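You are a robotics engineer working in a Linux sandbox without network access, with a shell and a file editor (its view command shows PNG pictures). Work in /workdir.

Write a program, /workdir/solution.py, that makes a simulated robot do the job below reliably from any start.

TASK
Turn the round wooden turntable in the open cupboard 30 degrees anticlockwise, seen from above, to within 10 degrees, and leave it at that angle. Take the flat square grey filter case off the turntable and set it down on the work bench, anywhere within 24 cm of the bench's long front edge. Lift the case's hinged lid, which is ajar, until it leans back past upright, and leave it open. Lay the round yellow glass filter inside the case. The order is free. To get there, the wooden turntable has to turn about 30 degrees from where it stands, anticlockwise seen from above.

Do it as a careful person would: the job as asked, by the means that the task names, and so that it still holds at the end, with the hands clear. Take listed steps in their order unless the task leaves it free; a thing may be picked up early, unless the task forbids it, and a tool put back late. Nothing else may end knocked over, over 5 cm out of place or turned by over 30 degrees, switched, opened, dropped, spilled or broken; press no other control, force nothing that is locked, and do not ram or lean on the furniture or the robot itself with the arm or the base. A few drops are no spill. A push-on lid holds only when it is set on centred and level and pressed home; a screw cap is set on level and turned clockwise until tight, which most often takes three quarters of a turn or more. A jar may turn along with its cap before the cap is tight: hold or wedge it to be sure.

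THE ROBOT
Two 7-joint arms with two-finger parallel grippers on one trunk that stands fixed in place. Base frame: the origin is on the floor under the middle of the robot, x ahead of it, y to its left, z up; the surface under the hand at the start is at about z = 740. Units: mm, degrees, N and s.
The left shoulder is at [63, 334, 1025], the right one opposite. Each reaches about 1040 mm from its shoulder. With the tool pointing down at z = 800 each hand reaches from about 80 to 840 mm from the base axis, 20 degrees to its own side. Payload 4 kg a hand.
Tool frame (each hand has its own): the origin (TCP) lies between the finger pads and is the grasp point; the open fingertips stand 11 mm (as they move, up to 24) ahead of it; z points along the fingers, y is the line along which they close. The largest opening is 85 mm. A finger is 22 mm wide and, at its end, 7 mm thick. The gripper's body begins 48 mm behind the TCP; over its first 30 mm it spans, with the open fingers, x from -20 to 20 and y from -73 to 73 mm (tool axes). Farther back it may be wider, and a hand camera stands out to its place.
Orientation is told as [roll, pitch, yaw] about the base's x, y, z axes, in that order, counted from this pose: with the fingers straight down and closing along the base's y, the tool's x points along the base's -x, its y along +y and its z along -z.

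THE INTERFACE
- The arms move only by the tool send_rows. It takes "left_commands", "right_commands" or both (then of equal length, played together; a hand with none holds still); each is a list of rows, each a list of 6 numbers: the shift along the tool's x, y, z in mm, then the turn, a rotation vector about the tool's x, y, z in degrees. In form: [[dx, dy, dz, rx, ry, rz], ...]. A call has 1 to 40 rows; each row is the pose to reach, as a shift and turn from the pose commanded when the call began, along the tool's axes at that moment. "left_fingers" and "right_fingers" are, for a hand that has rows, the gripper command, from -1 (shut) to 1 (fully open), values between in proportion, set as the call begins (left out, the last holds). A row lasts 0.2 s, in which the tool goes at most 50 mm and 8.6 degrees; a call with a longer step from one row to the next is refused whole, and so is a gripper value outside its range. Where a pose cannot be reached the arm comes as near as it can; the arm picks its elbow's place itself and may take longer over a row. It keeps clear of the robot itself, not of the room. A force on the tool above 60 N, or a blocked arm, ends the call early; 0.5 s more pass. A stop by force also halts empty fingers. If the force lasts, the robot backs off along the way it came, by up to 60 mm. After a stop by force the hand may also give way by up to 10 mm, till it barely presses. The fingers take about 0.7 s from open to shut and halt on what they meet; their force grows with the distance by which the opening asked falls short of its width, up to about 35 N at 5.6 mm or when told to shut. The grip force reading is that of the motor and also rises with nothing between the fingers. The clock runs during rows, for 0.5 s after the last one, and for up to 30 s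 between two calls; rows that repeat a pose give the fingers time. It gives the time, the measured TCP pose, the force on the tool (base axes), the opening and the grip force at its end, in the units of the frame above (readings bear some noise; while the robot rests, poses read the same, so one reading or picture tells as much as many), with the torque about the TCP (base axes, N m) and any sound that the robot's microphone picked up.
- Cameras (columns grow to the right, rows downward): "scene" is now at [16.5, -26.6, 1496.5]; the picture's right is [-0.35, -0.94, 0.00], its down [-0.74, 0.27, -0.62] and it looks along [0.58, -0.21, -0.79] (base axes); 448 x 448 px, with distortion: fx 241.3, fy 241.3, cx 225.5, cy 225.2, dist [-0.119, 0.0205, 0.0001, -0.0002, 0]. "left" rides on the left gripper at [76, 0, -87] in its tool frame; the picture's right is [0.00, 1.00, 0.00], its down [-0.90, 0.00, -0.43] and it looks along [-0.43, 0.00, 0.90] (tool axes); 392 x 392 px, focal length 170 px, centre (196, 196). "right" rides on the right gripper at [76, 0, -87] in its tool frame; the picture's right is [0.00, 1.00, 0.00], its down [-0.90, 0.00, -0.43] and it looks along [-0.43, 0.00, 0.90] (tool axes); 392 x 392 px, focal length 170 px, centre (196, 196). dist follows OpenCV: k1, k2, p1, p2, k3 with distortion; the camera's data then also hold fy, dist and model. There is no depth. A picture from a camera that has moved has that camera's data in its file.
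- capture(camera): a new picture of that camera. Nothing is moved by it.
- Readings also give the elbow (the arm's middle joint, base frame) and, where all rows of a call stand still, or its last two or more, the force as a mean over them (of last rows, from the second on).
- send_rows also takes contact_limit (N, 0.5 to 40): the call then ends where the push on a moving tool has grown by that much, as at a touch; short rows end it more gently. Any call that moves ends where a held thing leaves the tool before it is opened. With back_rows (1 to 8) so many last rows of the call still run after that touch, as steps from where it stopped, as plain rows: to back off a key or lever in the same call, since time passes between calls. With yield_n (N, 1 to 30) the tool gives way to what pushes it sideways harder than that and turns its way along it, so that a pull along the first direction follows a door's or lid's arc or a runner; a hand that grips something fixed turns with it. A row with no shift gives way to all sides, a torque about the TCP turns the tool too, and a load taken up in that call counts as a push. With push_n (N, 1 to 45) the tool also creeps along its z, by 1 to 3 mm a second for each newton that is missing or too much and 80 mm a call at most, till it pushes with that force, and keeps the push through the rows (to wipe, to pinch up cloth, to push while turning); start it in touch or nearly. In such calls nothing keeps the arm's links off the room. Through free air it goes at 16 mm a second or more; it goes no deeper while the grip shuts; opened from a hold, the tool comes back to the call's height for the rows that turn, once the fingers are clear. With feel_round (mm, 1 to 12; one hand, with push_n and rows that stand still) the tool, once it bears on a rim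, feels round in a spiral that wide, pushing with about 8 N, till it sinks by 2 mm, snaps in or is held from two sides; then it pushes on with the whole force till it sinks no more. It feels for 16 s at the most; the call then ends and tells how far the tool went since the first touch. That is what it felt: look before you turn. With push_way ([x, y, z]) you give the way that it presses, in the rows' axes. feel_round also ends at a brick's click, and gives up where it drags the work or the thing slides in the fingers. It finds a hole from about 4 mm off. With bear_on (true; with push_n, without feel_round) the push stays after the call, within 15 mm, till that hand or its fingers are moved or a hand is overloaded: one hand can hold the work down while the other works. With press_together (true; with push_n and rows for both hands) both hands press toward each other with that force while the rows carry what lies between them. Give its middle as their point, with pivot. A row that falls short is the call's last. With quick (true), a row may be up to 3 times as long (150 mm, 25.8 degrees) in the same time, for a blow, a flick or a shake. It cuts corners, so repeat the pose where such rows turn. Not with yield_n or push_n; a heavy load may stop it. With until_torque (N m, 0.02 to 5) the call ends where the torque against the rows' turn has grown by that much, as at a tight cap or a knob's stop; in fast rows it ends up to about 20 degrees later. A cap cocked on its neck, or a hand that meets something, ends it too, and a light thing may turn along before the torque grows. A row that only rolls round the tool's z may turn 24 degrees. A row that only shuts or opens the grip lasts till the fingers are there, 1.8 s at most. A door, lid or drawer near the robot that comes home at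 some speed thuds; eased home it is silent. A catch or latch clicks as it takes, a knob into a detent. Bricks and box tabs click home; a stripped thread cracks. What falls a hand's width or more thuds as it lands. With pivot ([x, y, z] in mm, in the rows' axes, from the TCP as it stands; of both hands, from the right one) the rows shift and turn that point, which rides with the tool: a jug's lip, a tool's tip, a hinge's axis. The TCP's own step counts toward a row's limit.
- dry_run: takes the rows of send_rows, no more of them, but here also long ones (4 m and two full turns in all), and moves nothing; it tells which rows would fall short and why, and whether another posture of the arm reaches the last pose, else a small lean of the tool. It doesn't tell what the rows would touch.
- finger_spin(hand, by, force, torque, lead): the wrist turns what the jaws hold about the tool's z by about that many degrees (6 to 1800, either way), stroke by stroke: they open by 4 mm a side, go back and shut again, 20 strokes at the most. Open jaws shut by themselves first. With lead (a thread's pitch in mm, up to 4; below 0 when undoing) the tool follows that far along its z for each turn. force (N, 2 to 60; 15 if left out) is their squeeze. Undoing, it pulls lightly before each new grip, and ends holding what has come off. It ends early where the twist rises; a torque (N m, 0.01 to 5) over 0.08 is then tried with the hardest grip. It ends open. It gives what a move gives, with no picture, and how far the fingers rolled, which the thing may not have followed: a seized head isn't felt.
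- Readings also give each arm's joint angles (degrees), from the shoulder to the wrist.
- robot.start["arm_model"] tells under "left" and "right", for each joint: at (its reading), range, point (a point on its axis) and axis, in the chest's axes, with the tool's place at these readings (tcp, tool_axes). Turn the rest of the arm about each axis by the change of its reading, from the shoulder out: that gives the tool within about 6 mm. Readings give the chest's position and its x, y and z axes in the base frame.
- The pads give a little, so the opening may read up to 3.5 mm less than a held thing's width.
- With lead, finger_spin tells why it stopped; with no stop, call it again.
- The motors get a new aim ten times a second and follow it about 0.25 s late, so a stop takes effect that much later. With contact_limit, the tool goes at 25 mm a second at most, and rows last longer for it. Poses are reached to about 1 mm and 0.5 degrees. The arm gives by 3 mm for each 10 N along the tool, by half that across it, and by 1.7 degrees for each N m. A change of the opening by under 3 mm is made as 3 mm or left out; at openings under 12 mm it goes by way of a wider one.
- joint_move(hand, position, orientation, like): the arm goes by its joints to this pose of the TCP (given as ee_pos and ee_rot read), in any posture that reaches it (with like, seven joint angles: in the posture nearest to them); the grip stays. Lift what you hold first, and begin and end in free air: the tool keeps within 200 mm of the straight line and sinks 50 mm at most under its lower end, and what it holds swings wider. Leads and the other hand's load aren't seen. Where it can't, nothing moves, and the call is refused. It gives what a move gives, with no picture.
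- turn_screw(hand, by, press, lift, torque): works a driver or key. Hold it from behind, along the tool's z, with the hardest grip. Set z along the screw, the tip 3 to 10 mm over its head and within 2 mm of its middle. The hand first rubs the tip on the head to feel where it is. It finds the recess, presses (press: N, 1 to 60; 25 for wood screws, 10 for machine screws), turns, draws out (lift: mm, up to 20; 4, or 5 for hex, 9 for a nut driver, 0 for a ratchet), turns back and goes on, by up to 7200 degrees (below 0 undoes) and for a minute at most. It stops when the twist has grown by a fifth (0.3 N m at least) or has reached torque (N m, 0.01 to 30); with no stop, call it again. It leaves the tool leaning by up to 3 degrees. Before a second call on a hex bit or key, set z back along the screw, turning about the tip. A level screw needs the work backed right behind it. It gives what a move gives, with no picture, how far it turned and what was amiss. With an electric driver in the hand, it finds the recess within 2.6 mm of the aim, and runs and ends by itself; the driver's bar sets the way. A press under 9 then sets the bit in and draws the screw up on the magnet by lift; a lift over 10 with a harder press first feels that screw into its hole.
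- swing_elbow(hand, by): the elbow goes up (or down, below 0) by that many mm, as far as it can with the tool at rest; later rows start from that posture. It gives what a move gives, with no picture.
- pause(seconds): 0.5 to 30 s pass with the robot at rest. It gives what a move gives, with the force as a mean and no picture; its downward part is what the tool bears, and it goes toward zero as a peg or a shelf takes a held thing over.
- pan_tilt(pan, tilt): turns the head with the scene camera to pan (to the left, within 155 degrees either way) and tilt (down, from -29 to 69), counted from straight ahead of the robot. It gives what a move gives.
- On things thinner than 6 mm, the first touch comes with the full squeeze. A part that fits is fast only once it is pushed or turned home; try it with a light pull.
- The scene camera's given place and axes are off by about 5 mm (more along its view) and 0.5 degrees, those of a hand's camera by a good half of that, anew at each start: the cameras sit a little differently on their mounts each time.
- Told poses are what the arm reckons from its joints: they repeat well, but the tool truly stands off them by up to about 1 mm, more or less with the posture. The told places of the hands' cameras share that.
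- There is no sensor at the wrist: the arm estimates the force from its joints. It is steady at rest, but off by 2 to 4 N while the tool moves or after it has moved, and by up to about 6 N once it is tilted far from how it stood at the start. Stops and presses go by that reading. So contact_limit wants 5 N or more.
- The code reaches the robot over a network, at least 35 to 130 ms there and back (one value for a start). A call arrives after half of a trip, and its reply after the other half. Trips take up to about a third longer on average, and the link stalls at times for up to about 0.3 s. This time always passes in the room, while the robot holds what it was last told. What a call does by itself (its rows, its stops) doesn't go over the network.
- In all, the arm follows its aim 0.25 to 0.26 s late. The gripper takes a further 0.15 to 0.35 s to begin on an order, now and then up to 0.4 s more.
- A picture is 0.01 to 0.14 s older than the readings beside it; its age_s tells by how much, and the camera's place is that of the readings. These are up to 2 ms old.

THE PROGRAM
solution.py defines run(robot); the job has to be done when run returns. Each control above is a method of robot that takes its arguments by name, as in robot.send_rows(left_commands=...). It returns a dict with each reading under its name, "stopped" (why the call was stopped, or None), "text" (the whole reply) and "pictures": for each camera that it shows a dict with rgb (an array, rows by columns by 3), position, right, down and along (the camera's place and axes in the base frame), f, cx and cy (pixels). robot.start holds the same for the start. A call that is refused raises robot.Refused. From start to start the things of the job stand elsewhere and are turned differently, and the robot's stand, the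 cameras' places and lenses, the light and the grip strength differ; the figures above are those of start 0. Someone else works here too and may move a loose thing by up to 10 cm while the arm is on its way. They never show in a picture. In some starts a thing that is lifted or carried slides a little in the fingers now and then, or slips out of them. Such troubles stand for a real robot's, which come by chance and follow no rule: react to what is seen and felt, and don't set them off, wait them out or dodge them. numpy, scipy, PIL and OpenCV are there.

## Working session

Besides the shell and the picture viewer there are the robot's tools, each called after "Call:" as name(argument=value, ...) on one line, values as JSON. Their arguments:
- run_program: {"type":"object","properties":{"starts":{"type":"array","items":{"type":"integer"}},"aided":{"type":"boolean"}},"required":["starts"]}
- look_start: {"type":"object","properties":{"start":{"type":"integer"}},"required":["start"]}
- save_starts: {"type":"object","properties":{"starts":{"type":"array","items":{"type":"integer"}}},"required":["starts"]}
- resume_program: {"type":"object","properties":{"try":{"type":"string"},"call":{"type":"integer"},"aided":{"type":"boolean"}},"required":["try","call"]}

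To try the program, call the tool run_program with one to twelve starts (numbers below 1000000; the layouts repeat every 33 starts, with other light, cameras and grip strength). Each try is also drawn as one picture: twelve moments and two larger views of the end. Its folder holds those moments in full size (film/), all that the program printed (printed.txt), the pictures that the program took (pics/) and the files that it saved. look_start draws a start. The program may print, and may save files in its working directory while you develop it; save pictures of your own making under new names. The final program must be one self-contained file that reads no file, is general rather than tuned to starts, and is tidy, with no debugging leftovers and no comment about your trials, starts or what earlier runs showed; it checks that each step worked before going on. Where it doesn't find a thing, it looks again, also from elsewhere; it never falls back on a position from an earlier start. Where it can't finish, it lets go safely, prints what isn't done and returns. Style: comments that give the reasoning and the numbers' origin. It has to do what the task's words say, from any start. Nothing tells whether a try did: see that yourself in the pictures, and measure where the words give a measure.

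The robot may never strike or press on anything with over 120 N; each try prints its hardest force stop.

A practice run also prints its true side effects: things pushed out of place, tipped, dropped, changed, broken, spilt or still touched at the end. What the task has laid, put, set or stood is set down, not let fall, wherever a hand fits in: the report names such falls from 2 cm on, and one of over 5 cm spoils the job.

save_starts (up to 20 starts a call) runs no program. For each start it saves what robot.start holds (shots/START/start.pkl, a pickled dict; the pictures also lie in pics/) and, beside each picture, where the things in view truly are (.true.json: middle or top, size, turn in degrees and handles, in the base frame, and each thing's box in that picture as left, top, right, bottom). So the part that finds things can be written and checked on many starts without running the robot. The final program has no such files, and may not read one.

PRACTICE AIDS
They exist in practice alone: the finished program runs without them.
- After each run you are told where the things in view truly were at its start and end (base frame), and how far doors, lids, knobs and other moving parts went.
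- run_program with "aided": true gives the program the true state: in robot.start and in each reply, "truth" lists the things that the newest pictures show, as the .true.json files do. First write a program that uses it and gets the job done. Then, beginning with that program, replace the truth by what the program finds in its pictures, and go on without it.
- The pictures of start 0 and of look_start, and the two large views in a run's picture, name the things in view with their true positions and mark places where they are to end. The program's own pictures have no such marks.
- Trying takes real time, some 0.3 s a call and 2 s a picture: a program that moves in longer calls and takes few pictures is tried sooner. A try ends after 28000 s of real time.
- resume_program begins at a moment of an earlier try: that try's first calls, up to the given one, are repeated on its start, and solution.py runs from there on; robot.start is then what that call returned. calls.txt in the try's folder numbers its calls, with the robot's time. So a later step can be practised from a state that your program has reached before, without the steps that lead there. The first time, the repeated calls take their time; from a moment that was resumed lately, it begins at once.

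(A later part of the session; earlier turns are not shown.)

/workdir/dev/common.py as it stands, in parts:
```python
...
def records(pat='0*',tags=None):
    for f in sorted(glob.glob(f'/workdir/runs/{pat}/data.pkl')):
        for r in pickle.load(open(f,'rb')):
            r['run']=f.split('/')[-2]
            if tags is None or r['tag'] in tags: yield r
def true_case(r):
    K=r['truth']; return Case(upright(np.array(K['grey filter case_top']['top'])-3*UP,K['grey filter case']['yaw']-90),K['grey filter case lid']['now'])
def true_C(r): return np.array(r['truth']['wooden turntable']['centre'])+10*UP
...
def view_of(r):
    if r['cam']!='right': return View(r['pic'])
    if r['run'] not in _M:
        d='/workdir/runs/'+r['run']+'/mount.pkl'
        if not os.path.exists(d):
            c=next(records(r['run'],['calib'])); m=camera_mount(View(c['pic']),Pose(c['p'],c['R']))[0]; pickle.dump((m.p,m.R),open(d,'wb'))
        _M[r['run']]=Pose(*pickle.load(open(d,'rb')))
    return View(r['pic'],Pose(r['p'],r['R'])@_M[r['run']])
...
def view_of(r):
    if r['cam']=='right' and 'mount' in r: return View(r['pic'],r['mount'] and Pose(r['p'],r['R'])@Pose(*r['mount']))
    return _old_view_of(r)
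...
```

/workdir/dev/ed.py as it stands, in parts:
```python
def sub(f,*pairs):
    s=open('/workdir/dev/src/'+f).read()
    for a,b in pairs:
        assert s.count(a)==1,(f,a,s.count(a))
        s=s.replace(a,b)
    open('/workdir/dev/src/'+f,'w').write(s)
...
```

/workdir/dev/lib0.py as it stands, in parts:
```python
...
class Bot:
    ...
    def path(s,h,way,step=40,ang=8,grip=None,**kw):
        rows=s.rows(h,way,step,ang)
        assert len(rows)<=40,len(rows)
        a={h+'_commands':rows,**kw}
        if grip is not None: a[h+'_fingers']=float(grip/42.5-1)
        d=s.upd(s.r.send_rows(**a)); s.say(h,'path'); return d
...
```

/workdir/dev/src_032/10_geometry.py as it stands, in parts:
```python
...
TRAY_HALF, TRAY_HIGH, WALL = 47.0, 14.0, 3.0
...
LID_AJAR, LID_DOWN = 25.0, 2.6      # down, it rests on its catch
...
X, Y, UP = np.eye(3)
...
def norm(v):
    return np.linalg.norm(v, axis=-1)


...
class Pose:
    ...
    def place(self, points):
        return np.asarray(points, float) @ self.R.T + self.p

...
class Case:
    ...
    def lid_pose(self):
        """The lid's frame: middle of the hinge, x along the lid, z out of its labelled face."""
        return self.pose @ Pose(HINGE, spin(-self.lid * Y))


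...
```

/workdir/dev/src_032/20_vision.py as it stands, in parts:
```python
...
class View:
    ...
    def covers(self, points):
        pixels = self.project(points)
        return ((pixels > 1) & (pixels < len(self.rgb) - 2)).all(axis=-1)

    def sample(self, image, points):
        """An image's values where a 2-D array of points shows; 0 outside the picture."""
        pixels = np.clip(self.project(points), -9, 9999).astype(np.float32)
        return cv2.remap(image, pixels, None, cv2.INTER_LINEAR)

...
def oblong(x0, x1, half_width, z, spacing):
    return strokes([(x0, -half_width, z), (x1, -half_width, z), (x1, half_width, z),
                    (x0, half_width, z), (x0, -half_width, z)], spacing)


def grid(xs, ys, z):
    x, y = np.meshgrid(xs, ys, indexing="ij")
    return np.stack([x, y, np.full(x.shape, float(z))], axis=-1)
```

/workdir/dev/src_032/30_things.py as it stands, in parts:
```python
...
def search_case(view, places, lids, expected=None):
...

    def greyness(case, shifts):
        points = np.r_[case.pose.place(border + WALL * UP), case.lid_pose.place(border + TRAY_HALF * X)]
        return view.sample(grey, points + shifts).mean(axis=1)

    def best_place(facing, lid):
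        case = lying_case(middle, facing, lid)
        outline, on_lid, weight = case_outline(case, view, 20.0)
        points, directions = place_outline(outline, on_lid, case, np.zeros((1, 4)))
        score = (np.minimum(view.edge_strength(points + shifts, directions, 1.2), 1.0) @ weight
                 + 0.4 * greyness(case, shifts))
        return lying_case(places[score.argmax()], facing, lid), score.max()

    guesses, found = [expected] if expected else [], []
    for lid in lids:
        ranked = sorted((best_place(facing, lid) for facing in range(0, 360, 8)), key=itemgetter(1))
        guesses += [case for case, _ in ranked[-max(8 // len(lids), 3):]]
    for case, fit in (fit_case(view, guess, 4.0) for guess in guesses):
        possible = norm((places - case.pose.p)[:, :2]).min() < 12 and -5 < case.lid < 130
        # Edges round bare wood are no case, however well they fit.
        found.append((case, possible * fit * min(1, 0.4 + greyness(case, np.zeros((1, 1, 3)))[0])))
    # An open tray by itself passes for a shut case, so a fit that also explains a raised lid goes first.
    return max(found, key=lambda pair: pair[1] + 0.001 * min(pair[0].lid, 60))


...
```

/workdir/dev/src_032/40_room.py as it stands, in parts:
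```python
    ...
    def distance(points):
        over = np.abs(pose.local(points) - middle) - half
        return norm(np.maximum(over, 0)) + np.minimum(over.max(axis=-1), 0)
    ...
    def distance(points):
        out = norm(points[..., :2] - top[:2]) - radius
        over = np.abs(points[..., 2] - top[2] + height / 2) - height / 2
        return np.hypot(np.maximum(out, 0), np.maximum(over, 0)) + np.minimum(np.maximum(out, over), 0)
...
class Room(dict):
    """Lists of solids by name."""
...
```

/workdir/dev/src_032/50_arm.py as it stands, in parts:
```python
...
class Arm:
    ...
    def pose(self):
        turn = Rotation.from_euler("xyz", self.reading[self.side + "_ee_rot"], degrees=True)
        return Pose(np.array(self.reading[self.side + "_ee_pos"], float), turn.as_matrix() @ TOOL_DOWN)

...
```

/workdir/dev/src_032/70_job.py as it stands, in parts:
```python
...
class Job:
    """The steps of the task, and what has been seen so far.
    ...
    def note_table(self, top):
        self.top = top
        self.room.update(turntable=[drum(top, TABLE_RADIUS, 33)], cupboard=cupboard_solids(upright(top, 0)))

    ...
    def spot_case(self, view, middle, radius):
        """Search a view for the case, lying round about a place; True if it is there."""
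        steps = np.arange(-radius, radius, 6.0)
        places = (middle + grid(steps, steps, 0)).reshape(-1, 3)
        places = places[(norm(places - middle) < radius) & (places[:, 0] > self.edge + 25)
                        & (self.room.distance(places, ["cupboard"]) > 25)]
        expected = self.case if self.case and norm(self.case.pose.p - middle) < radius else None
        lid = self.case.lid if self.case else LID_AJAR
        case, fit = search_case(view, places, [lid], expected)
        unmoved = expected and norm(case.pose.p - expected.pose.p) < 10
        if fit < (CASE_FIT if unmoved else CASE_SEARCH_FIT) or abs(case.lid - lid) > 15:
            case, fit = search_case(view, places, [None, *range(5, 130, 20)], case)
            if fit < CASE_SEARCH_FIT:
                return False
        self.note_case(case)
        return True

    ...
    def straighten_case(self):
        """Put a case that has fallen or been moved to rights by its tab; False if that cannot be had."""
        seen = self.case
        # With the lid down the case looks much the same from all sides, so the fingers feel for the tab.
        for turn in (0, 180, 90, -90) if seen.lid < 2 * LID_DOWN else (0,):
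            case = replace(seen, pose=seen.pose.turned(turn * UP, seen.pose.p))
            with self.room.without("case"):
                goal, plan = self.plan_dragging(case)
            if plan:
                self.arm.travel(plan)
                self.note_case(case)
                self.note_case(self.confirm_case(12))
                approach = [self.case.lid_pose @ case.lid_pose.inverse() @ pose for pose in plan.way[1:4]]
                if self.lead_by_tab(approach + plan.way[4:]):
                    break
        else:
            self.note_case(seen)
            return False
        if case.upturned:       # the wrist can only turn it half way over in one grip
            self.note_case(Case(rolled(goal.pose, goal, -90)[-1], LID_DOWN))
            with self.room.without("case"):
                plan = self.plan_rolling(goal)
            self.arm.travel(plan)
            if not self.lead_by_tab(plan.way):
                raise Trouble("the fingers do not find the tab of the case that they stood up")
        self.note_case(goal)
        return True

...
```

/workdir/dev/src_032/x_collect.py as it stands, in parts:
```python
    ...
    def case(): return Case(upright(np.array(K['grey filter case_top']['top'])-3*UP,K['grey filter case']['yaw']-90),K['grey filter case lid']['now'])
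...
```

```bash
cd /workdir && sed -n 330,610p dev/src/70_job.py
```

```text
                if self.lead_by_tab(approach + plan.way[4:]):
                    break
        else:
            self.note_case(seen)
            return False
        if case.upturned:       # the wrist can only turn it half way over in one grip
            self.note_case(Case(rolled(goal.pose, goal, -90)[-1], LID_DOWN))
            with self.room.without("case"):
                plan = self.plan_rolling(goal)
            self.arm.travel(plan)
            if not self.lead_by_tab(plan.way):
                raise Trouble("the fingers do not find the tab of the case that they stood up")
        self.note_case(goal)
        return True

    def lead_by_tab(self, way):
        """Pinch the tab and follow the rest of a way with it; False if the fingers find no tab."""
        arm = self.arm
        above, front, pinch, *track, _ = way
        try:
            arm.follow([above])
            arm.follow([front], step=5, contact_limit=10)
            arm.feel([pinch], step=3, contact_limit=6)
            if self.case.upturned:
                arm.lower(pinch)
            arm.grip(0)
            if not arm.holds(TAB_WIDE):
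                return False
            arm.follow(track, step=15)
            return True
        finally:
            arm.withdraw(TAB_GAP, APPROACH)

    def push(self, ways):
        """Push the case or the filter with shut fingers; False if there is no way to."""
        ways = (way for way in ways if self.arm.plan([way[:2]], 0, ["bench"]))
        plan = self.arm.plan(ways, 0, ["bench", "case", "filter"], enough=3)
        if plan:
            self.arm.travel(plan)
            self.arm.feel(plan.way[1:-1], step=5, contact_limit=8)
            self.arm.withdraw(0, APPROACH)
        return plan is not None

    def sweep_case(self):
        """Push a case that the hand cannot get hold of out into the open; False if that cannot be had."""
        pose = self.case.pose
        gain = self.room.distance(pose.p + SLIDES, OBSTACLES) - self.room.distance(pose.p[None], OBSTACLES)
        for _, end in self.free_tracks([pose, pose.shifted(SLIDES[k])] for k in np.argsort(-gain) if gain[k] > 15):
            if self.push(push_ways(pose.p, end.p, TRAY_HALF, TRAY_HIGH / 2)):
                self.note_case(replace(self.case, pose=end))
                return True
        return False

    def fetch_case(self):
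        arm = self.arm
        self.find_case()
        for remedy in (self.straighten_case, self.sweep_case, self.straighten_case):
            if self.case_in_cupboard or self.case_stands_well():
                break
            if remedy():
                self.find_case()
        if self.case.lid < LID_AJAR - 4:
            raise Trouble("the case lies upside down" if self.case.upturned else "the case's lid is down")
        stands_well = self.case_stands_well()
        with self.room.without("case"):
            if stands_well and not (self.fallen and self.plan_taking(self.case)):
                return
            angle = self.handy_angle() if self.case_in_cupboard else self.turned
        self.turn_table(angle)
        with self.room.without("case"):
            taking = self.plan_taking(self.case)
            if taking is None:
                raise NoRoom
            grasp = self.case.pose.inverse() @ taking.way[3]
            load = case_load(self.case, taking.way[3])
            goal, plan = self.plan_carrying(taking.way, grasp, load)
        _, before, _, pinch, lifted, *carry, down, _ = plan.way
        arm.travel(plan)
        try:
            arm.follow([before], step=15)
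            self.take_case(grasp)
            self.room.pop("case")
            arm.follow([arm.pose.shifted(lifted.p - pinch.p)], step=5)
            arm.follow(carry, step=20)
            arm.lower(down)
            arm.expect_grip(WALL, "the tray's wall")
            self.fallen = False
            self.note_case(goal)
        finally:
            if "case" not in self.room:
                self.break_off_carry(grasp, load)
            arm.withdraw(WALL_GAP, APPROACH, ceiling=before.p[2])
        self.find_case()
        if not self.case_in_strip():
            raise Trouble("the case does not stand in the bench's front strip")

    def take_case(self, grasp):
        """Close in with a look before each stretch, and pinch the wall."""
        arm = self.arm
        for within, back in ((10, CASE_NEAR), (4, 0)):
            self.note_case(self.confirm_case(within))
            arm.follow([(self.case.pose @ grasp).backed(back)], step=5, contact_limit=10)
        self.confirm_case(4)
        arm.grip(0)
        arm.expect_grip(WALL, "the tray's wall")

    def break_off_carry(self, grasp, load):
        """Set the case down if it is still held; either way it is to be looked for under the hand."""
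        self.fallen = not self.arm.holds(WALL)
        if not self.fallen:
            self.put_down((self.arm.pose @ grasp.inverse()).p, load)
        held = self.arm.pose @ grasp.inverse()
        height = self.top[2] if norm((held.p - self.top)[:2]) < TABLE_RADIUS else BENCH_Z
        self.note_case(replace(self.case, pose=upright([*held.p[:2], height], azimuth_of(held.R[:, 0]))))

    def put_down(self, underside, load):
        """Let a load that cannot go where it should down on the nearest free spot of the bench."""
        arm = self.arm
        spots = grid(self.edge + np.arange(80, 500, 40), np.arange(-560, 300, 40), BENCH_Z).reshape(-1, 3)
        spots = spots[self.room.distance(spots, set(self.room) - {"bench"}) > 90]
        for shift in sorted(spots - underside, key=norm):
            above = arm.pose.shifted(shift * [1, 1, 0])
            if arm.can_follow([above, arm.pose.shifted(shift)], ["bench", "turntable"], load):
                arm.feel([above])
                break
        arm.lower(arm.pose.shifted((BENCH_Z - underside[2]) * UP))

    # ----- the lid

    def plan_opening(self, case):
        # Under an ajar lid the lower knuckle is 5 to 15 mm off the bench, by the hand's skew.
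        return self.arm.plan(lid_ways(case), LID_GAP, ["case"], enough=8)

    def open_lid(self):
        arm = self.arm
        self.fetch_case()
        if self.case.lid > LID_ENOUGH:
            return
        plan, hinge = self.plan_opening(self.case), self.case.lid_pose
        arm.travel(plan)
        self.confirm_case(15, 0.35)     # only a rough check: from here the lid is seen edge-on
        try:
            arm.follow([plan.way[1]], step=5, contact_limit=10)
            arm.grip(0)
            arm.expect_grip(WALL, "the lid")
            arm.follow(arc(arm.pose, -hinge.R[:, 1], hinge.p, LID_GOAL - self.case.lid))
            self.note_case(replace(self.case, lid=LID_GOAL))
        finally:
            arm.withdraw(LID_GAP, APPROACH)
        self.find_case()
        if self.case.lid < LID_ENOUGH:
            raise Trouble(f"the lid stands at {self.case.lid:.0f} degrees")

    # ----- the filter

    def filter_inside(self):
        """With the case in view: does it stand open in the strip, the filter on the tray's floor?"""
        return (self.case_in_strip() and self.case.lid > LID_ENOUGH
                and self.spot_filter(self.hand_view(), self.case.pose.p + WALL * UP, TRAY_HALF)
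                and np.abs(self.case.pose.local(self.filter)[:2]).max() < TRAY_HALF - FILTER_RADIUS - 1)

    def plan_filter(self, place):
        return self.arm.plan(filter_ways(place, self.case), FULL_GAP, ["bench", "case", "filter"], FILTER_LOAD, 5)

    def free_filter(self):
        """Push a filter that hangs on the tray's wall in, and any other to where it can be gripped."""
        if np.abs(self.case.pose.local(self.filter)[:2]).max() < TRAY_HALF:
            return self.push(push_ways(self.filter, self.case.pose.p, FILTER_RADIUS, TRAY_HIGH + 4))
        for slide in sorted(SLIDES, key=lambda slide: -self.room.distance(self.filter + 60 * unit(slide), ["case"])):
            room = self.room.distance(np.linspace(self.filter, self.filter + slide, 12), ["case", "clutter"])
            if (room.min() >= min(room[0], FILTER_RADIUS + 5) and (self.filter + slide)[0] > self.edge + 50
                    and self.plan_filter(self.filter + slide)
                    and self.push(push_ways(self.filter, self.filter + slide, FILTER_RADIUS, 4))):
                return True
        return False

    def lay_filter(self):
        arm = self.arm
        self.open_lid()
        if self.filter_inside():
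            return
        self.find_filter()
        plan = self.plan_filter(self.filter)
        if plan is None and self.free_filter():
            raise Trouble("the filter lay where it could not be gripped, and was pushed aside")
        arm.travel(plan)
        try:
            self.take_filter(plan.way[1])
            self.place_filter()
        except Trouble:
            if arm.holds(2 * FILTER_RADIUS):
                self.put_down(arm.pose.p - FILTER_GRIP * UP, FILTER_LOAD)
            raise
        finally:
            arm.withdraw(max(arm.gap, TRAY_GAP), 100)
        self.find_case()
        if not self.filter_inside():
            raise Trouble("the case does not stand open in its place with the filter in it")

    def take_filter(self, take):
        """Come down with a look before each stretch, and grip the rim."""
        arm = self.arm
        for within, back in ((30, 30), (10, 0), (5, 0)):
            if not self.spot_filter(self.hand_view(), self.filter, 130):
                raise Trouble("the filter is not under the hand")
            if norm(self.filter[:2] - arm.pose.p[:2]) > within:
                raise Trouble("the filter is no longer where it was")
            take = Pose(self.filter + FILTER_GRIP * UP, take.R)
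            arm.follow([take.backed(back)], step=5, contact_limit=10)
        arm.grip(0)
        arm.expect_grip(2 * FILTER_RADIUS, "the filter")

    def carry_filter(self, heights):
        """Lift the filter and bring it in front of the tray; gives the way on from there."""
        arm = self.arm
        for track, way in filter_carries(arm.pose, self.case, heights):
            if arm.can_follow(track + way, ["bench", "case", "filter"], FILTER_LOAD):
                arm.follow(track[:1], step=8)
                arm.follow(track[1:], step=20)
                arm.expect_grip(2 * FILTER_RADIUS, "the filter")
                return way
        raise NoRoom

    def place_filter(self):
        """Carry the filter to the case, see where that stands now, and let the filter down into it."""
        arm, heights = self.arm, list(CARRY_HEIGHTS)
        for _ in range(4):
            way, expected = self.carry_filter(heights), self.case.pose.p
            seen = self.spot_case(self.hand_view(), expected, 120)
            if seen and norm(self.case.pose.p - expected) < 10:
                break
            heights.sort(reverse=not seen)      # from higher up more is in view
        else:
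            raise Trouble("the case is no longer where it was")
        front, over, down, _ = (pose.shifted(self.case.pose.p - expected) for pose in way)
        arm.follow([front, over], step=20)
        if arm.lower(down) > (TRAY_HIGH - WALL) / 2:
            arm.follow([over])
            raise Trouble("the filter does not go down to the tray's floor")

    def stand_clear(self):
        above = np.array([self.edge + 130, -250, BENCH_Z + 280])
        turns = sorted(range(-180, 180, 45), key=lambda turn: -heading(turn) @ self.arm.pose.R[:, 0])
        self.arm.travel(self.arm.plan([[pointing(above, turn, 80)] for turn in turns], FULL_GAP, enough=25))


def attempt(robot, name, step):
    for _ in range(ATTEMPTS):
        try:
            step()
            return True
        except (Trouble, robot.Refused) as trouble:
            print(f"{name}: {trouble}")
    return False


def run(robot):
    job = Job(robot)
    # Each step with the one that has to be done before it.
    steps = [("looking round", job.survey, None),
             ("setting the case on the bench", job.fetch_case, job.survey),
             ("turning the turntable", job.set_table, job.survey),
             ("opening the lid", job.open_lid, job.fetch_case),
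             ("laying the filter in the case", job.lay_filter, job.open_lid),
             ("standing clear", job.stand_clear, job.survey)]
    done = [None]
    for name, step, before in steps:
        if before in done and attempt(robot, name, step):
            done.append(step)
    undone = [name for name, step, _ in steps if step not in done]
    print("Not done: " + ", ".join(undone) if undone else
          f"Done: turntable at {job.turned:.0f} degrees, lid at {job.case.lid:.0f} degrees.")
```

```bash
cd /workdir && cat dev/u15.py dev/ed.py dev/common.py dev/src/x_dbg.py dev/src/x_drop.py dev/F.sh; nproc
```

```text
import sys; sys.path.insert(0,'dev')
from common import *
import common
from multiprocessing import Pool
def one(a):
    run,i=a; r=list(records(run))[i]; K=r['truth']; v=view_of(r); c=np.array(K['grey filter case']['centre']); c[2]=740
    j=Job.__new__(Job); j.room=Room(); j.note_table(true_C(r)); j.edge=j.top[0]-720; j.case=Case(upright(c+[-30,-40,0],170),25)
    S=[]; sc=search_case
    common.search_case=lambda *a:S.append(sc(*a)) or S[-1]
    t=time.process_time(); ok=j.spot_case(v,j.case.pose.p,180); common.search_case=sc
    return run,i,bool(v.covers(c)),'true',round(wrap(K['grey filter case']['yaw']+(90 if K['grey filter case']['tilt']>90 else -90))),K['grey filter case']['tilt'],K['grey filter case lid']['now'],ok,[(round(norm((a.pose.p-c)[:2])),round(a.facing),'U' if a.upturned else round(a.lid),round(float(f),2)) for a,f in S],round(time.process_time()-t)
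A=[]
for run in sorted(d.split('/')[-1] for p in sys.argv[1:] for d in glob.glob('runs/'+p)):
    n=0
    for i,r in enumerate(records(run)):
        K=r['truth']
        if r['cam']=='right' and 'find_case' in r['tag'] and 'grey filter case' in K and K['grey filter case']['centre'][0]>480 and K['grey filter case']['centre'][2]<800 and n<3: A.append((run,i)); n+=1
with Pool(os.cpu_count()) as p:
    for x in p.imap(one,A): print(*x,flush=True)
def sub(f,*pairs):
    s=open('/workdir/dev/src/'+f).read()
    for a,b in pairs:
        assert s.count(a)==1,(f,a,s.count(a))
        s=s.replace(a,b)
    open('/workdir/dev/src/'+f,'w').write(s)
def cut(f,a,b,new):
    s=open('/workdir/dev/src/'+f).read(); i=s.index(a); j=s.index(b,i+1) if b else len(s)
    open('/workdir/dev/src/'+f,'w').write(s[:i]+new+s[j:])
import time,pickle,glob,sys,os
for _f in sorted(glob.glob('/workdir/dev/src/[0-9]*.py')): exec(compile(open(_f).read(),_f,'exec'))
from PIL import Image,ImageDraw
np.set_printoptions(precision=2,suppress=True,linewidth=200)
def records(pat='0*',tags=None):
    for f in sorted(glob.glob(f'/workdir/runs/{pat}/data.pkl')):
        for r in pickle.load(open(f,'rb')):
            r['run']=f.split('/')[-2]
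            if tags is None or r['tag'] in tags: yield r
def true_case(r):
    K=r['truth']; return Case(upright(np.array(K['grey filter case_top']['top'])-3*UP,K['grey filter case']['yaw']-90),K['grey filter case lid']['now'])
def true_C(r): return np.array(r['truth']['wooden turntable']['centre'])+10*UP
def crop(view,pts,size=600,pad=15,marks=None,text='',gain=1.0):
    px=view.project(pts); lo=px.min(0)-pad; hi=px.max(0)+pad; c=(lo+hi)/2; h=(hi-lo).max()/2; s=size/(2*h)
    M=np.array([[s,0,size/2-s*c[0]],[0,s,size/2-s*c[1]]])
    im=Image.fromarray(np.clip(gain*cv2.warpAffine(view.rgb,M,(size,size),flags=cv2.INTER_CUBIC),0,255).astype(np.uint8)); d=ImageDraw.Draw(im)
    if marks is not None:
        for u,v in view.project(marks)*s+M[:,2]: d.ellipse([u-1,v-1,u+1,v+1],fill=(0,255,0))
    d.text((3,3),text,fill=(0,255,255)); return im
def sheet(ims,cols,out='/workdir/v/a.png'):
    w,h=max(i.width for i in ims),max(i.height for i in ims); W=Image.new('RGB',(w*cols,h*-(-len(ims)//cols)))
    for k,i in enumerate(ims): W.paste(i,(w*(k%cols),h*(k//cols)))
    W.save(out)
_M={}
def view_of(r):
    if r['cam']!='right': return View(r['pic'])
    if r['run'] not in _M:
        d='/workdir/runs/'+r['run']+'/mount.pkl'
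        if not os.path.exists(d):
            c=next(records(r['run'],['calib'])); m=camera_mount(View(c['pic']),Pose(c['p'],c['R']))[0]; pickle.dump((m.p,m.R),open(d,'wb'))
        _M[r['run']]=Pose(*pickle.load(open(d,'rb')))
    return View(r['pic'],Pose(r['p'],r['R'])@_M[r['run']])
_old_view_of=view_of
def view_of(r):
    if r['cam']=='right' and 'mount' in r: return View(r['pic'],r['mount'] and Pose(r['p'],r['R'])@Pose(*r['mount']))
    return _old_view_of(r)
class Fake:
    def __init__(s,n): s.start=pickle.load(open(f'/workdir/shots/{n}/start.pkl','rb'))
def offline_job(n):
    import json
    j=Job(Fake(n)); T={t['name']+('_top' if 'top' in t else ''):t for t in json.load(open(f'/workdir/shots/{n}/pics/000_scene.true.json'))['things']}
    r=dict(truth=T); top=true_C(r); j.note_table(top); j.edge=top[0]-720; j.case=true_case(r)
    F=np.array(T['yellow filter']['centre']); F[2]=740; j.note_filter(F)
    views=[View(j.robot.start['pictures'][s]) for s in ('left','right')]
    j.room['clutter']=[clutter_solid(views,np.array([j.edge+15,-500,744]),np.array([top[0]-160,450,890]),F)]
    return j
def explain(j,plan,touching=(),load=NO_LOAD):
    kin=j.arm.kinematics; q=plan.posture[None]
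    for pose in [plan.way[0]]+subdivided(plan.way,40,15):
        q,miss,ag=kin.toward(q,pose,5); balls=np.r_[HAND_BALLS]
        d={n:j.room.distance(pose.place(balls[:,:3]),[n])-balls[:,3] for n in j.room}; n=min(d,key=lambda n:d[n].min())
        print(pose.p.round(),q[0].round(),'ag',ag.round(3),'clear',j.arm.clearance(q,plan.gap,touching,load).round(),n,d[n].argmin(),d[n].min().round())
def pic_file(path):
    import json
    d=json.load(open(path+'.json')); d=d.get('camera',d); d['rgb']=np.array(Image.open(path+'.png').convert('RGB')); return d

_run = run
def run(robot):
    import contextlib,traceback,pickle,time,sys,io
    np.set_printoptions(precision=1,suppress=True,linewidth=200)
    G=globals(); data=[]; K={}; S={}; t0=time.process_time(); out=sys.stdout; notes=[]
    def tr(d):
        for t in d.get('truth',[]): K[t['name']+('_top' if 'top' in t else '')]=t
    tr(robot.start)
    def fmt(x):
        if isinstance(x,Case): return f'Case({x.pose.p} f{x.facing:.1f} l{x.lid:.1f})'
        if isinstance(x,Pose): return f'Pose({x.p})'
        if isinstance(x,Plan): return f'Plan({x.way[0].p} z{x.way[0].R[:,2]} q{x.posture.round()} sp{x.spare:.0f})'
        if isinstance(x,tuple): return ' '.join(map(fmt,x))
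        if isinstance(x,(float,np.floating)): return f'{x:.2f}'
        return str(x)[:150]
    def trace(owner,name,extra=None):
        f=owner[name] if isinstance(owner,dict) else getattr(owner,name)
        def g(*a,**k):
            r=f(*a,**k); print(f'  [{time.process_time()-t0:.0f}]',name,fmt(r),extra(*a,**k) if extra else ''); return r
        owner.__setitem__(name,g) if isinstance(owner,dict) else setattr(owner,name,g)
    for n in ('camera_mount','search_case','fit_turntable','grain_direction','find_filter','find_bench_edge'): trace(G,n)
    st=lambda a,*_,**k:f"t{a.reading['clock']} {a.pose.p} gap {a.gap} F{a.reading[a.side+'_wrist_force']} q{a.posture.round()} {a.reading.get('sound','')}"
    trace(Arm,'plan'); trace(Arm,'travel',st); trace(Arm,'feel',st); trace(Arm,'lower')
    for n in ('confirm_case','handy_angle','plan_carrying'): trace(Job,n)
    trace(Job,'look_at_table',lambda j,*a,**k:f'turned {j.turned:.1f}')
    init=Job.__init__
    def init2(j,r): init(j,r); S['job']=j
    Job.__init__=init2
    class R:
        def __getattr__(s,n): return getattr(robot,n)
        def joint_move(s,**k):
            a=S['job'].arm; t=a.reading['clock']
            try: d=robot.joint_move(**k)
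            except robot.Refused as e:
                print('  [] JM REFUSED',np.round(k['position']),'from',a.posture.round(),'like',np.round(k['like'])); raise
            q=np.array(d['right_joint angles']); print('  [] JM',np.round(k['position']),'like',np.round(k['like']),'off',(q-k['like']).round(),'dt',round(d['clock']-t,1),'FAR' if np.abs(q-k['like']).max()>15 else '')
            return d
        def capture(s,camera):
            d=robot.capture(camera=camera); tr(d); j=S['job']
            tag='/'.join(f.name for f in traceback.extract_stack()[-5:-1] if f.name!='g')
            data.append(dict(tag=tag,cam=camera,pic=d['pictures'][camera],truth=dict(K),p=j.arm.pose.p,R=j.arm.pose.R,gap=j.arm.gap,mount=j.mount and (j.mount.p,j.mount.R)))
            g=lambda n,*k:[K[n].get(a) for a in k] if n in K else ''
            print('PIC',len(data)-1,tag,g('wooden turntable','centre','now'),g('grey filter case','centre','yaw','tilt'),g('grey filter case lid','now'),g('yellow filter','centre','tilt'))
            return d
    with open('log.txt','w') as f, contextlib.redirect_stdout(f):
        try: _run(R())
        except Exception: traceback.print_exc(file=f)
    pickle.dump(data,open('data.pkl','wb'))
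    print(''.join(l for l in open('log.txt') if not l.startswith(('  [','PIC')))[-1500:])

_run2 = run
def run(robot):
    seed=int(np.asarray(robot.start['pictures']['scene']['rgb']).sum()); k=int(np.random.default_rng(seed).integers(ROWS[0],ROWS[1])); S={}
    feel=Arm.feel
    def feel2(self,way,step=25.0,**o):
        if step==20 and self.holds(WALL) and not S:
            S['x']=1; P=subdivided([self.pose,*way],step,6.0)
            r=feel(self,P[:k],step=21)
            if r: return r
            print('INJECT row',k,self.pose.p)
            feel(self,P[k:k+3],step=21,gap=8); feel(self,[self.pose],gap=0)
            return 'injected loss'
        return feel(self,way,step,**o)
    Arm.feel=feel2
    if QUICK:
        fc=Job.find_case
        def fc2(j):
            if S: 
                j.arm.travel(j.arm.plan([[pointing([j.edge+300,-450,1100],0,60)]],85)); next(j.head_views()); raise SystemError
            fc(j)
        Job.find_case=fc2
        import traceback; traceback.print_exc=lambda **k:None
    _run2(robot)
#!/bin/bash
grep -v '^  \[\] JM\|plan ' /workdir/runs/$1/log.txt | sed 's/(right hand).* t\([0-9]\)/ t\1/; s/ q\[[^]]*\]//; s/\.0\([],]\)/\1/g; s/  */ /g; s/ None / /; s/view_from\///; s/\/hand_view//' | cut -c1-160
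2
```

```bash
cd /workdir && ls runs | tail -40; cp -r dev/src dev/src_032
```

```text
023_start32
024_start100
024_start106
024_start113
024_start114
024_start115
024_start122
024_start130
024_start131
025_start0
025_start1
025_start14
025_start16
025_start2
025_start3
025_start4
025_start5
025_start6
025_start7
025_start8
025_start9
026_start0
026_start8
027_start6
028_start6
029_start3
030_start10
030_start11
030_start12
030_start15
030_start20
030_start23
030_start31
030_start32
031_start12
032_start11
032_start20
032_start23
032_start31
032_start4
```

```bash
cd /workdir && cat > dev/u17.py <<'E'
import re,glob,numpy as np,ast
rows=[]
for f in sorted(glob.glob('runs/03[0-9]*/log.txt')):
    T=None
    for l in open(f):
        if l.startswith('PIC'):
            m=re.findall(r'\[\[([-\d., ]+)\], ([-\d.]+), ([-\d.]+)\] \[([-\d.]+)\]',l)
            if m: T=(np.array(eval(m[0][0])),float(m[0][1]),float(m[0][2]),float(m[0][3]),l.split()[1])
        m=re.search(r'search_case Case\(\[([^]]*)\] f([-\d.]+) l([-\d.]+)\) ([-\d.]+)',l)
        if m and T:
            p=np.array(m[1].split(),float); d=np.linalg.norm((p-T[0])[:2])
            rows.append((d<15,float(m[4]),f.split('/')[1],T[4],p.round(),float(m[3]),T[3],T[2]))
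for r in sorted(rows,key=lambda r:(r[0],r[1])):
    if (r[0] and r[1]<0.74) or (not r[0] and r[1]>0.5): print(*r)
E
python dev/u17.py
```

```text
False 0.51 032_start23 16 [ 832. -312.  983.] 89.8 8.5 90.0
False 0.51 032_start23 17 [811. -69. 983.] 91.1 8.5 90.0
False 0.51 032_start23 23 [ 809. -424.  740.] 89.3 8.5 90.0
False 0.51 032_start23 25 [ 501. -340.  740.] 78.7 8.5 90.0
False 0.51 032_start23 25 [ 501. -340.  740.] 78.7 8.5 90.0
False 0.52 032_start23 16 [ 835. -315.  983.] 89.7 8.5 90.0
False 0.52 032_start23 20 [ 827. -307.  983.] 89.6 8.5 90.0
False 0.52 032_start23 21 [ 836. -317.  983.] 89.7 8.5 90.0
False 0.52 032_start23 21 [ 836. -317.  983.] 89.6 8.5 90.0
False 0.52 032_start23 32 [ 830. -311.  983.] 89.7 8.5 90.0
False 0.52 032_start23 33 [ 831. -311.  983.] 89.6 8.5 90.0
False 0.52 032_start23 36 [ 830. -310.  983.] 89.7 8.5 90.0
False 0.52 032_start23 36 [ 830. -310.  983.] 89.7 8.5 90.0
False 0.53 032_start23 31 [ 830. -310.  983.] 89.7 8.5 90.0
False 0.55 032_start23 19 [795. -96. 983.] 91.5 8.5 90.0
False 0.55 032_start23 22 [794. -98. 983.] 91.4 8.5 90.0
False 0.55 032_start23 35 [794. -91. 983.] 88.7 8.5 90.0
False 0.55 032_start23 38 [ 836. -316.  983.] 89.7 8.5 90.0
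False 0.57 032_start23 19 [ 760. -220.  983.] 104.3 8.5 90.0
False 0.57 032_start23 35 [ 760. -219.  983.] 104.3 8.5 90.0
False 0.57 032_start23 37 [ 760. -210.  983.] 104.3 8.5 90.0
False 0.58 032_start23 17 [ 760. -208.  983.] 104.5 8.5 90.0
False 0.58 032_start23 22 [ 760. -210.  983.] 104.2 8.5 90.0
False 0.59 030_start31 7 [802. -24. 740.] 35.5 77.7 0.0
False 0.59 032_start23 23 [ 805. -430.  740.] 91.4 8.5 90.0
False 0.6 030_start31 7 [793. -36. 760.] 2.6 77.7 0.0
False 0.63 032_start23 15 [ 833. -313.  983.] 89.7 8.5 90.0
False 0.63 032_start23 39 [ 834. -314.  983.] 89.7 8.5 90.0
True 0.3 032_start23 12 [ 491. -328.  740.] 8.3 8.5 90.0
True 0.35 032_start23 27 [ 493. -330.  740.] 93.0 8.5 90.0
True 0.35 032_start23 27 [ 493. -330.  740.] 93.0 8.5 90.0
True 0.37 032_start23 10 [ 498. -337.  740.] 38.7 8.5 90.0
True 0.44 030_start15 12 [ 519. -225.  740.] -3.2 2.6 177.0
True 0.5 030_start23 7 [656. -24. 740.] 37.0 2.8 0.0
True 0.51 030_start11 7 [ 677. -132.  740.] 1.1 2.6 177.0
True 0.51 030_start31 8 [ 733. -106.  740.] -0.3 77.7 0.0
True 0.55 030_start32 12 [ 489. -156.  740.] 3.2 2.8 177.0
True 0.58 030_start31 11 [ 733. -106.  760.] 2.6 77.7 0.0
True 0.58 030_start31 12 [ 733. -106.  760.] 2.6 77.7 0.0
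True 0.6 030_start31 9 [ 735. -103.  740.] 6.1 77.7 0.0
True 0.61 030_start31 9 [ 735. -103.  740.] 6.5 77.7 0.0
True 0.62 030_start15 12 [ 518. -225.  760.] 2.6 2.6 177.0
True 0.64 032_start4 9 [ 392. -262.  740.] 32.1 32.5 0.0
True 0.65 030_start11 9 [ 678. -131.  760.] 2.6 2.6 177.0
True 0.65 030_start11 11 [ 680. -130.  760.] 2.6 2.6 177.0
True 0.65 030_start11 13 [ 681. -129.  760.] 2.6 2.6 177.0
True 0.66 030_start31 10 [ 734. -106.  760.] 2.6 77.7 0.0
True 0.66 032_start4 13 [ 392. -265.  740.] 32.1 32.5 0.0
True 0.67 030_start31 8 [ 733. -108.  760.] 2.6 77.7 0.0
True 0.68 030_start10 13 [ 341. -231.  740.] 30.7 30.3 0.0
True 0.68 032_start4 15 [ 393. -264.  740.] 32.2 32.5 0.0
True 0.69 032_start4 35 [ 392. -265.  740.] 118.0 117.9 0.0
True 0.7 030_start10 15 [ 341. -231.  740.] 30.7 30.3 0.0
True 0.7 030_start10 24 [ 340. -231.  740.] 119.1 118.1 0.0
True 0.71 030_start11 7 [ 677. -134.  760.] 2.6 2.6 177.0
True 0.71 032_start11 14 [ 343. -230.  740.] 37.6 37.5 0.0
True 0.72 030_start10 9 [ 340. -232.  740.] 30.4 30.4 0.0
True 0.72 030_start23 34 [ 338. -231.  740.] 117.6 118.3 0.0
True 0.72 030_start32 24 [ 337. -233.  740.] 117.8 118.1 0.0
True 0.72 032_start11 7 [ 531. -218.  740.] 16.8 20.2 0.0
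True 0.72 032_start11 10 [ 342. -232.  740.] 37.5 37.6 0.0
True 0.72 032_start4 26 [ 393. -262.  740.] 122.0 117.9 0.0
True 0.73 030_start23 25 [ 338. -231.  740.] 117.6 118.3 0.0
True 0.73 030_start23 28 [ 338. -231.  740.] 117.6 118.3 0.0
True 0.73 030_start23 31 [ 338. -231.  740.] 117.5 118.3 0.0
True 0.73 030_start32 23 [ 337. -233.  740.] 117.8 118.1 0.0
```

```bash
cd /workdir && cat > dev/u18.py <<'E'
import sys; sys.path.insert(0,'dev')
from common import *
from multiprocessing import Pool
def parts(view,case,middle,radius):
    steps=np.arange(-radius,radius,6.0); places=(middle+grid(steps,steps,0)).reshape(-1,3); places=places[norm(places-middle)<radius]
    wood = max(np.percentile(view.sample(view.warmth, places[None]), 70), 0.1)
    grey = np.clip(3 - 3.5 * view.warmth / wood, 0, 1)
    border = oblong(-38, 38, 38, 0, 25)[:, 0]
    return view.sample(grey,np.array([case.pose.place(border + WALL * UP), case.lid_pose.place(border + TRAY_HALF * X)])).mean(axis=1)
import collections
D=collections.defaultdict(list)
for pat in ('02[35]*','030*','032*'):
  for r in records(pat):
    K=r['truth']
    if r['cam']!='right' or 'grey filter case_top' not in K or K['grey filter case']['tilt']>3: continue
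    tag=[t for t in ('look_at_table','place_filter','find_case','look_for_case') if t in r['tag']]
    if not tag: continue
    c=true_case(r); v=view_of(r)
    if not v.covers(c.pose.p) or (tag[0]=='look_at_table')!=(c.pose.p[2]>900): continue
    D[tag[0]].append((*parts(v,c,c.pose.p,150),r['run'],c.lid))
for t,L in D.items():
    print(t,len(L)); 
    for x in sorted(L)[:8]: print('   ',x)
E
python dev/u18.py
```

```text
look_at_table 56
    (np.float32(0.9188061), np.float32(0.88925093), '025_start7', 24.6)
    (np.float32(0.93939847), np.float32(0.80338985), '025_start7', 24.5)
    (np.float32(0.9618607), np.float32(1.0), '025_start16', 24.6)
    (np.float32(0.9635711), np.float32(1.0), '023_start23', 24.6)
    (np.float32(0.9660823), np.float32(1.0), '032_start23', 24.6)
    (np.float32(0.967822), np.float32(1.0), '030_start23', 24.6)
    (np.float32(0.9695914), np.float32(0.9923553), '025_start6', 24.6)
    (np.float32(0.97663546), np.float32(0.924099), '030_start32', 24.6)
find_case 102
    (np.float32(0.9166667), np.float32(1.0), '032_start4', 117.9)
    (np.float32(0.92592525), np.float32(1.0), '032_start11', 20.2)
    (np.float32(0.9688838), np.float32(0.8893318), '023_start23', 29.1)
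    (np.float32(0.9799387), np.float32(1.0), '032_start4', 117.9)
    (np.float32(0.9838092), np.float32(0.8333333), '023_start32', 23.6)
    (np.float32(0.9882133), np.float32(1.0), '032_start4', 32.5)
    (np.float32(0.9897733), np.float32(1.0), '032_start11', 37.5)
    (np.float32(0.99467444), np.float32(1.0), '032_start11', 37.6)
place_filter 10
    (np.float32(1.0), np.float32(0.25), '023_start23', 118.0)
    (np.float32(1.0), np.float32(0.25), '032_start11', 118.4)
    (np.float32(1.0), np.float32(0.25), '032_start4', 117.9)
    (np.float32(1.0), np.float32(0.2578125), '030_start10', 118.1)
    (np.float32(1.0), np.float32(0.33333334), '023_start1', 118.4)
    (np.float32(1.0), np.float32(0.8333333), '030_start32', 118.1)
    (np.float32(1.0), np.float32(1.0), '023_start1', 118.4)
    (np.float32(1.0), np.float32(1.0), '023_start23', 118.0)
```

```bash
cd /workdir && cat > /tmp/e.py <<'E'
import sys; sys.path.insert(0,'dev')
from ed import *
sub('30_things.py',
('''    def greyness(case, shifts):
        points = np.r_[case.pose.place(border + WALL * UP), case.lid_pose.place(border + TRAY_HALF * X)]
        return view.sample(grey, points + shifts).mean(axis=1)
''','''    def greyness(case, shifts):
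        parts = case.pose.place(border + WALL * UP), case.lid_pose.place(border + TRAY_HALF * X)
        return np.array([view.sample(grey, points + shifts).mean(axis=1) for points in parts])
'''),
('+ 0.4 * greyness(case, shifts))','+ 0.4 * greyness(case, shifts).mean(axis=0))'),
('''        # Edges round bare wood are no case, however well they fit.
        found.append((case, possible * fit * min(1, 0.4 + greyness(case, np.zeros((1, 1, 3)))[0])))
''','''        # Edges round bare wood are no case, however well they fit. A true tray is over 0.9 grey;
        # of a true lid, three quarters may lie outside the picture.
        grey_tray, grey_lid = greyness(case, np.zeros((1, 1, 3)))[:, 0]
        found.append((case, possible * fit * min(1, 0.2 + grey_tray, 0.8 + grey_lid)))
'''))
sub('70_job.py',
('''        # With the lid down the case looks much the same from all sides, so the fingers feel for the tab.
        for turn in (0, 180, 90, -90) if seen.lid < 2 * LID_DOWN else (0,):
''','''        # A shut case looks much the same from behind, and an upturned one from all four sides,
        # so the fingers feel where the tab is.
        for turn in (0, 180, 90, -90)[:4 if seen.upturned else 2 if seen.lid < 2 * LID_DOWN else 1]:
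'''))
E
python /tmp/e.py && dev/build.sh && cat > dev/u19.py <<'E'
import sys; sys.path.insert(0,'dev')
from common import *
import common
from multiprocessing import Pool
def one(a):
    run,i,c=a; r=list(records(run))[i]; K=r['truth']; v=view_of(r)
    j=Job.__new__(Job); j.room=Room(); j.note_table(true_C(r)); j.edge=j.top[0]-720; j.case=None
    S=[]; sc=search_case
    common.search_case=lambda *a:S.append(sc(*a)) or S[-1]
    ok=j.spot_case(v,j.top if c is None else np.array(c,float),155 if c is None else 180); common.search_case=sc
    return run,i,r['tag'],ok,[(a.pose.p.round(),round(a.facing),'U' if a.upturned else round(a.lid),round(float(f),2)) for a,f in S]
A=[('032_start23',i,None) for i in (15,17,19,39)]+[('032_start23',23,(670,-350,740)),('030_start31',7,(700,-140,740))]
with Pool(2) as p:
    for x in p.imap(one,A): print(*x,flush=True)
E
OMP_NUM_THREADS=1 python dev/u19.py
```

```text
ATTR? pop
ATTR? get
1617 solution.py
032_start23 15 look_at_table/view_from/hand_view False [(array([1043., -234.,  983.]), -134, 15, 0.21), (array([ 820., -301.,  983.]), 45, 90, 0.32)]
032_start23 17 look_at_table/view_from/hand_view False [(array([791., -96., 983.]), 59, 11, 0.15), (array([811., -69., 983.]), -32, 91, 0.46)]
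032_start23 19 look_at_table/view_from/hand_view False [(array([793., -94., 983.]), 59, 9, 0.25), (array([793., -94., 983.]), -29, 89, 0.44)]
032_start23 39 look_at_table/view_from/hand_view False [(array([1041., -231.,  983.]), -141, 15, 0.19), (array([ 821., -301.,  983.]), 45, 90, 0.33)]
032_start23 23 find_case/look_for_case/view_from/hand_view False [(array([ 812., -424.,  740.]), -43, 27, 0.31), (array([ 804., -430.,  740.]), -142, 92, 0.59)]
030_start31 7 fetch_case/find_case/view_from/hand_view True [(array([ 734., -106.,  740.]), 139, -1, 0.46), (array([ 735., -104.,  740.]), -130, 76, 0.68)]
```

```bash
cd /workdir && cat > /tmp/e.py <<'E'
import sys; sys.path.insert(0,'dev')
from ed import *
sub('70_job.py',
('''        places = places[(norm(places - middle) < radius) & (places[:, 0] > self.edge + 25)
                        & (self.room.distance(places, ["cupboard"]) > 25)]
''','''        sight = self.room.distance(np.linspace(places, view.pose.p, 12), ["cupboard"])
        # Its middle cannot lie at the very edge of the bench or in a wall, nor show through one.
        places = places[(norm(places - middle) < radius) & (sight.min(axis=0) > 0)
                        & (np.minimum(places[:, 0] - self.edge, sight[0]) > TRAY_HALF / 2)]
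        if not len(places):
            return False
'''))
E
python /tmp/e.py && dev/build.sh && OMP_NUM_THREADS=1 python dev/u19.py; cat dev/t_land.py dev/landings.py
```

```text
ATTR? pop
ATTR? get
1621 solution.py
032_start23 15 look_at_table/view_from/hand_view False [(array([1043., -234.,  983.]), -134, 15, 0.21), (array([ 820., -301.,  983.]), 45, 90, 0.32)]
032_start23 17 look_at_table/view_from/hand_view False [(array([791., -96., 983.]), 59, 11, 0.15), (array([811., -69., 983.]), -32, 91, 0.46)]
032_start23 19 look_at_table/view_from/hand_view False [(array([793., -94., 983.]), 59, 9, 0.25), (array([793., -94., 983.]), -29, 89, 0.44)]
032_start23 39 look_at_table/view_from/hand_view False [(array([1041., -231.,  983.]), -141, 15, 0.19), (array([ 821., -301.,  983.]), 45, 90, 0.33)]
032_start23 23 find_case/look_for_case/view_from/hand_view False [(array([ 744., -178.,  740.]), 0, 21, 0.16), (array([ 568., -212.,  740.]), 70, 66, 0.24)]
030_start31 7 fetch_case/find_case/view_from/hand_view True [(array([802., -24., 740.]), -131, 36, 0.6), (array([ 735., -104.,  740.]), -130, 76, 0.68)]
import sys; sys.path.insert(0,'dev')
from common import *
from landings import *
def sweep(j):
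    S=[]; j.arm.travel=S.append; j.arm.feel=j.arm.withdraw=lambda *a,**k:None
    j.sweep_case(); return S and (S[0].way[2].p-S[0].way[1].p,S[0].way[1].R[:,2],round(S[0].spare))
for n,c in [(n,lying_case([x,y,740],yaw-90,lid)) for n,x,y,yaw,lid in LAND]+[(n,lying_case([x,y,740],f,None)) for n,x,y,f in UPS]:
    j=offline_job(n); j.note_case(c); t=time.time(); s=sweep(j); j.room.pop('case')
    ap=[(p and round(p.spare)) for w in tab_ways(c) for p in [j.arm.plan([w],TAB_GAP,['bench'])]]
    g,p=j.plan_dragging(c)
    print(n,c.upturned,ap,p and (g.pose.p,round(g.facing),round(p.spare),(p.way[5].p-p.way[3].p).round()),'sweep',s,f'{time.time()-t:.0f}s',flush=True)
# layout, x, y, yaw, lid  (own injected drops of run 025)
LAND=[(0,545,-213,-124,22),(1,591,-266,-125,21),(2,616,-179,-94,28),(3,688,-219,20,13),(5,563,-355,89,17),(7,619,-290,-68,20),(8,555,-227,-116,17),(9,649,-151,-79,53),(14,540,-167,-50,26),(16,610,-285,16,17)]
UPS=[(4,753,-133,96),(6,574,-154,67),(23,666,-121,-92)]
LAND+=[(20,691,-259,96,16.5),(23,656,-22,-2,2.8),(31,732,-107,-40,78)]
UPS+=[(11,680,-127,138),(12,683,-362,-140)]
```

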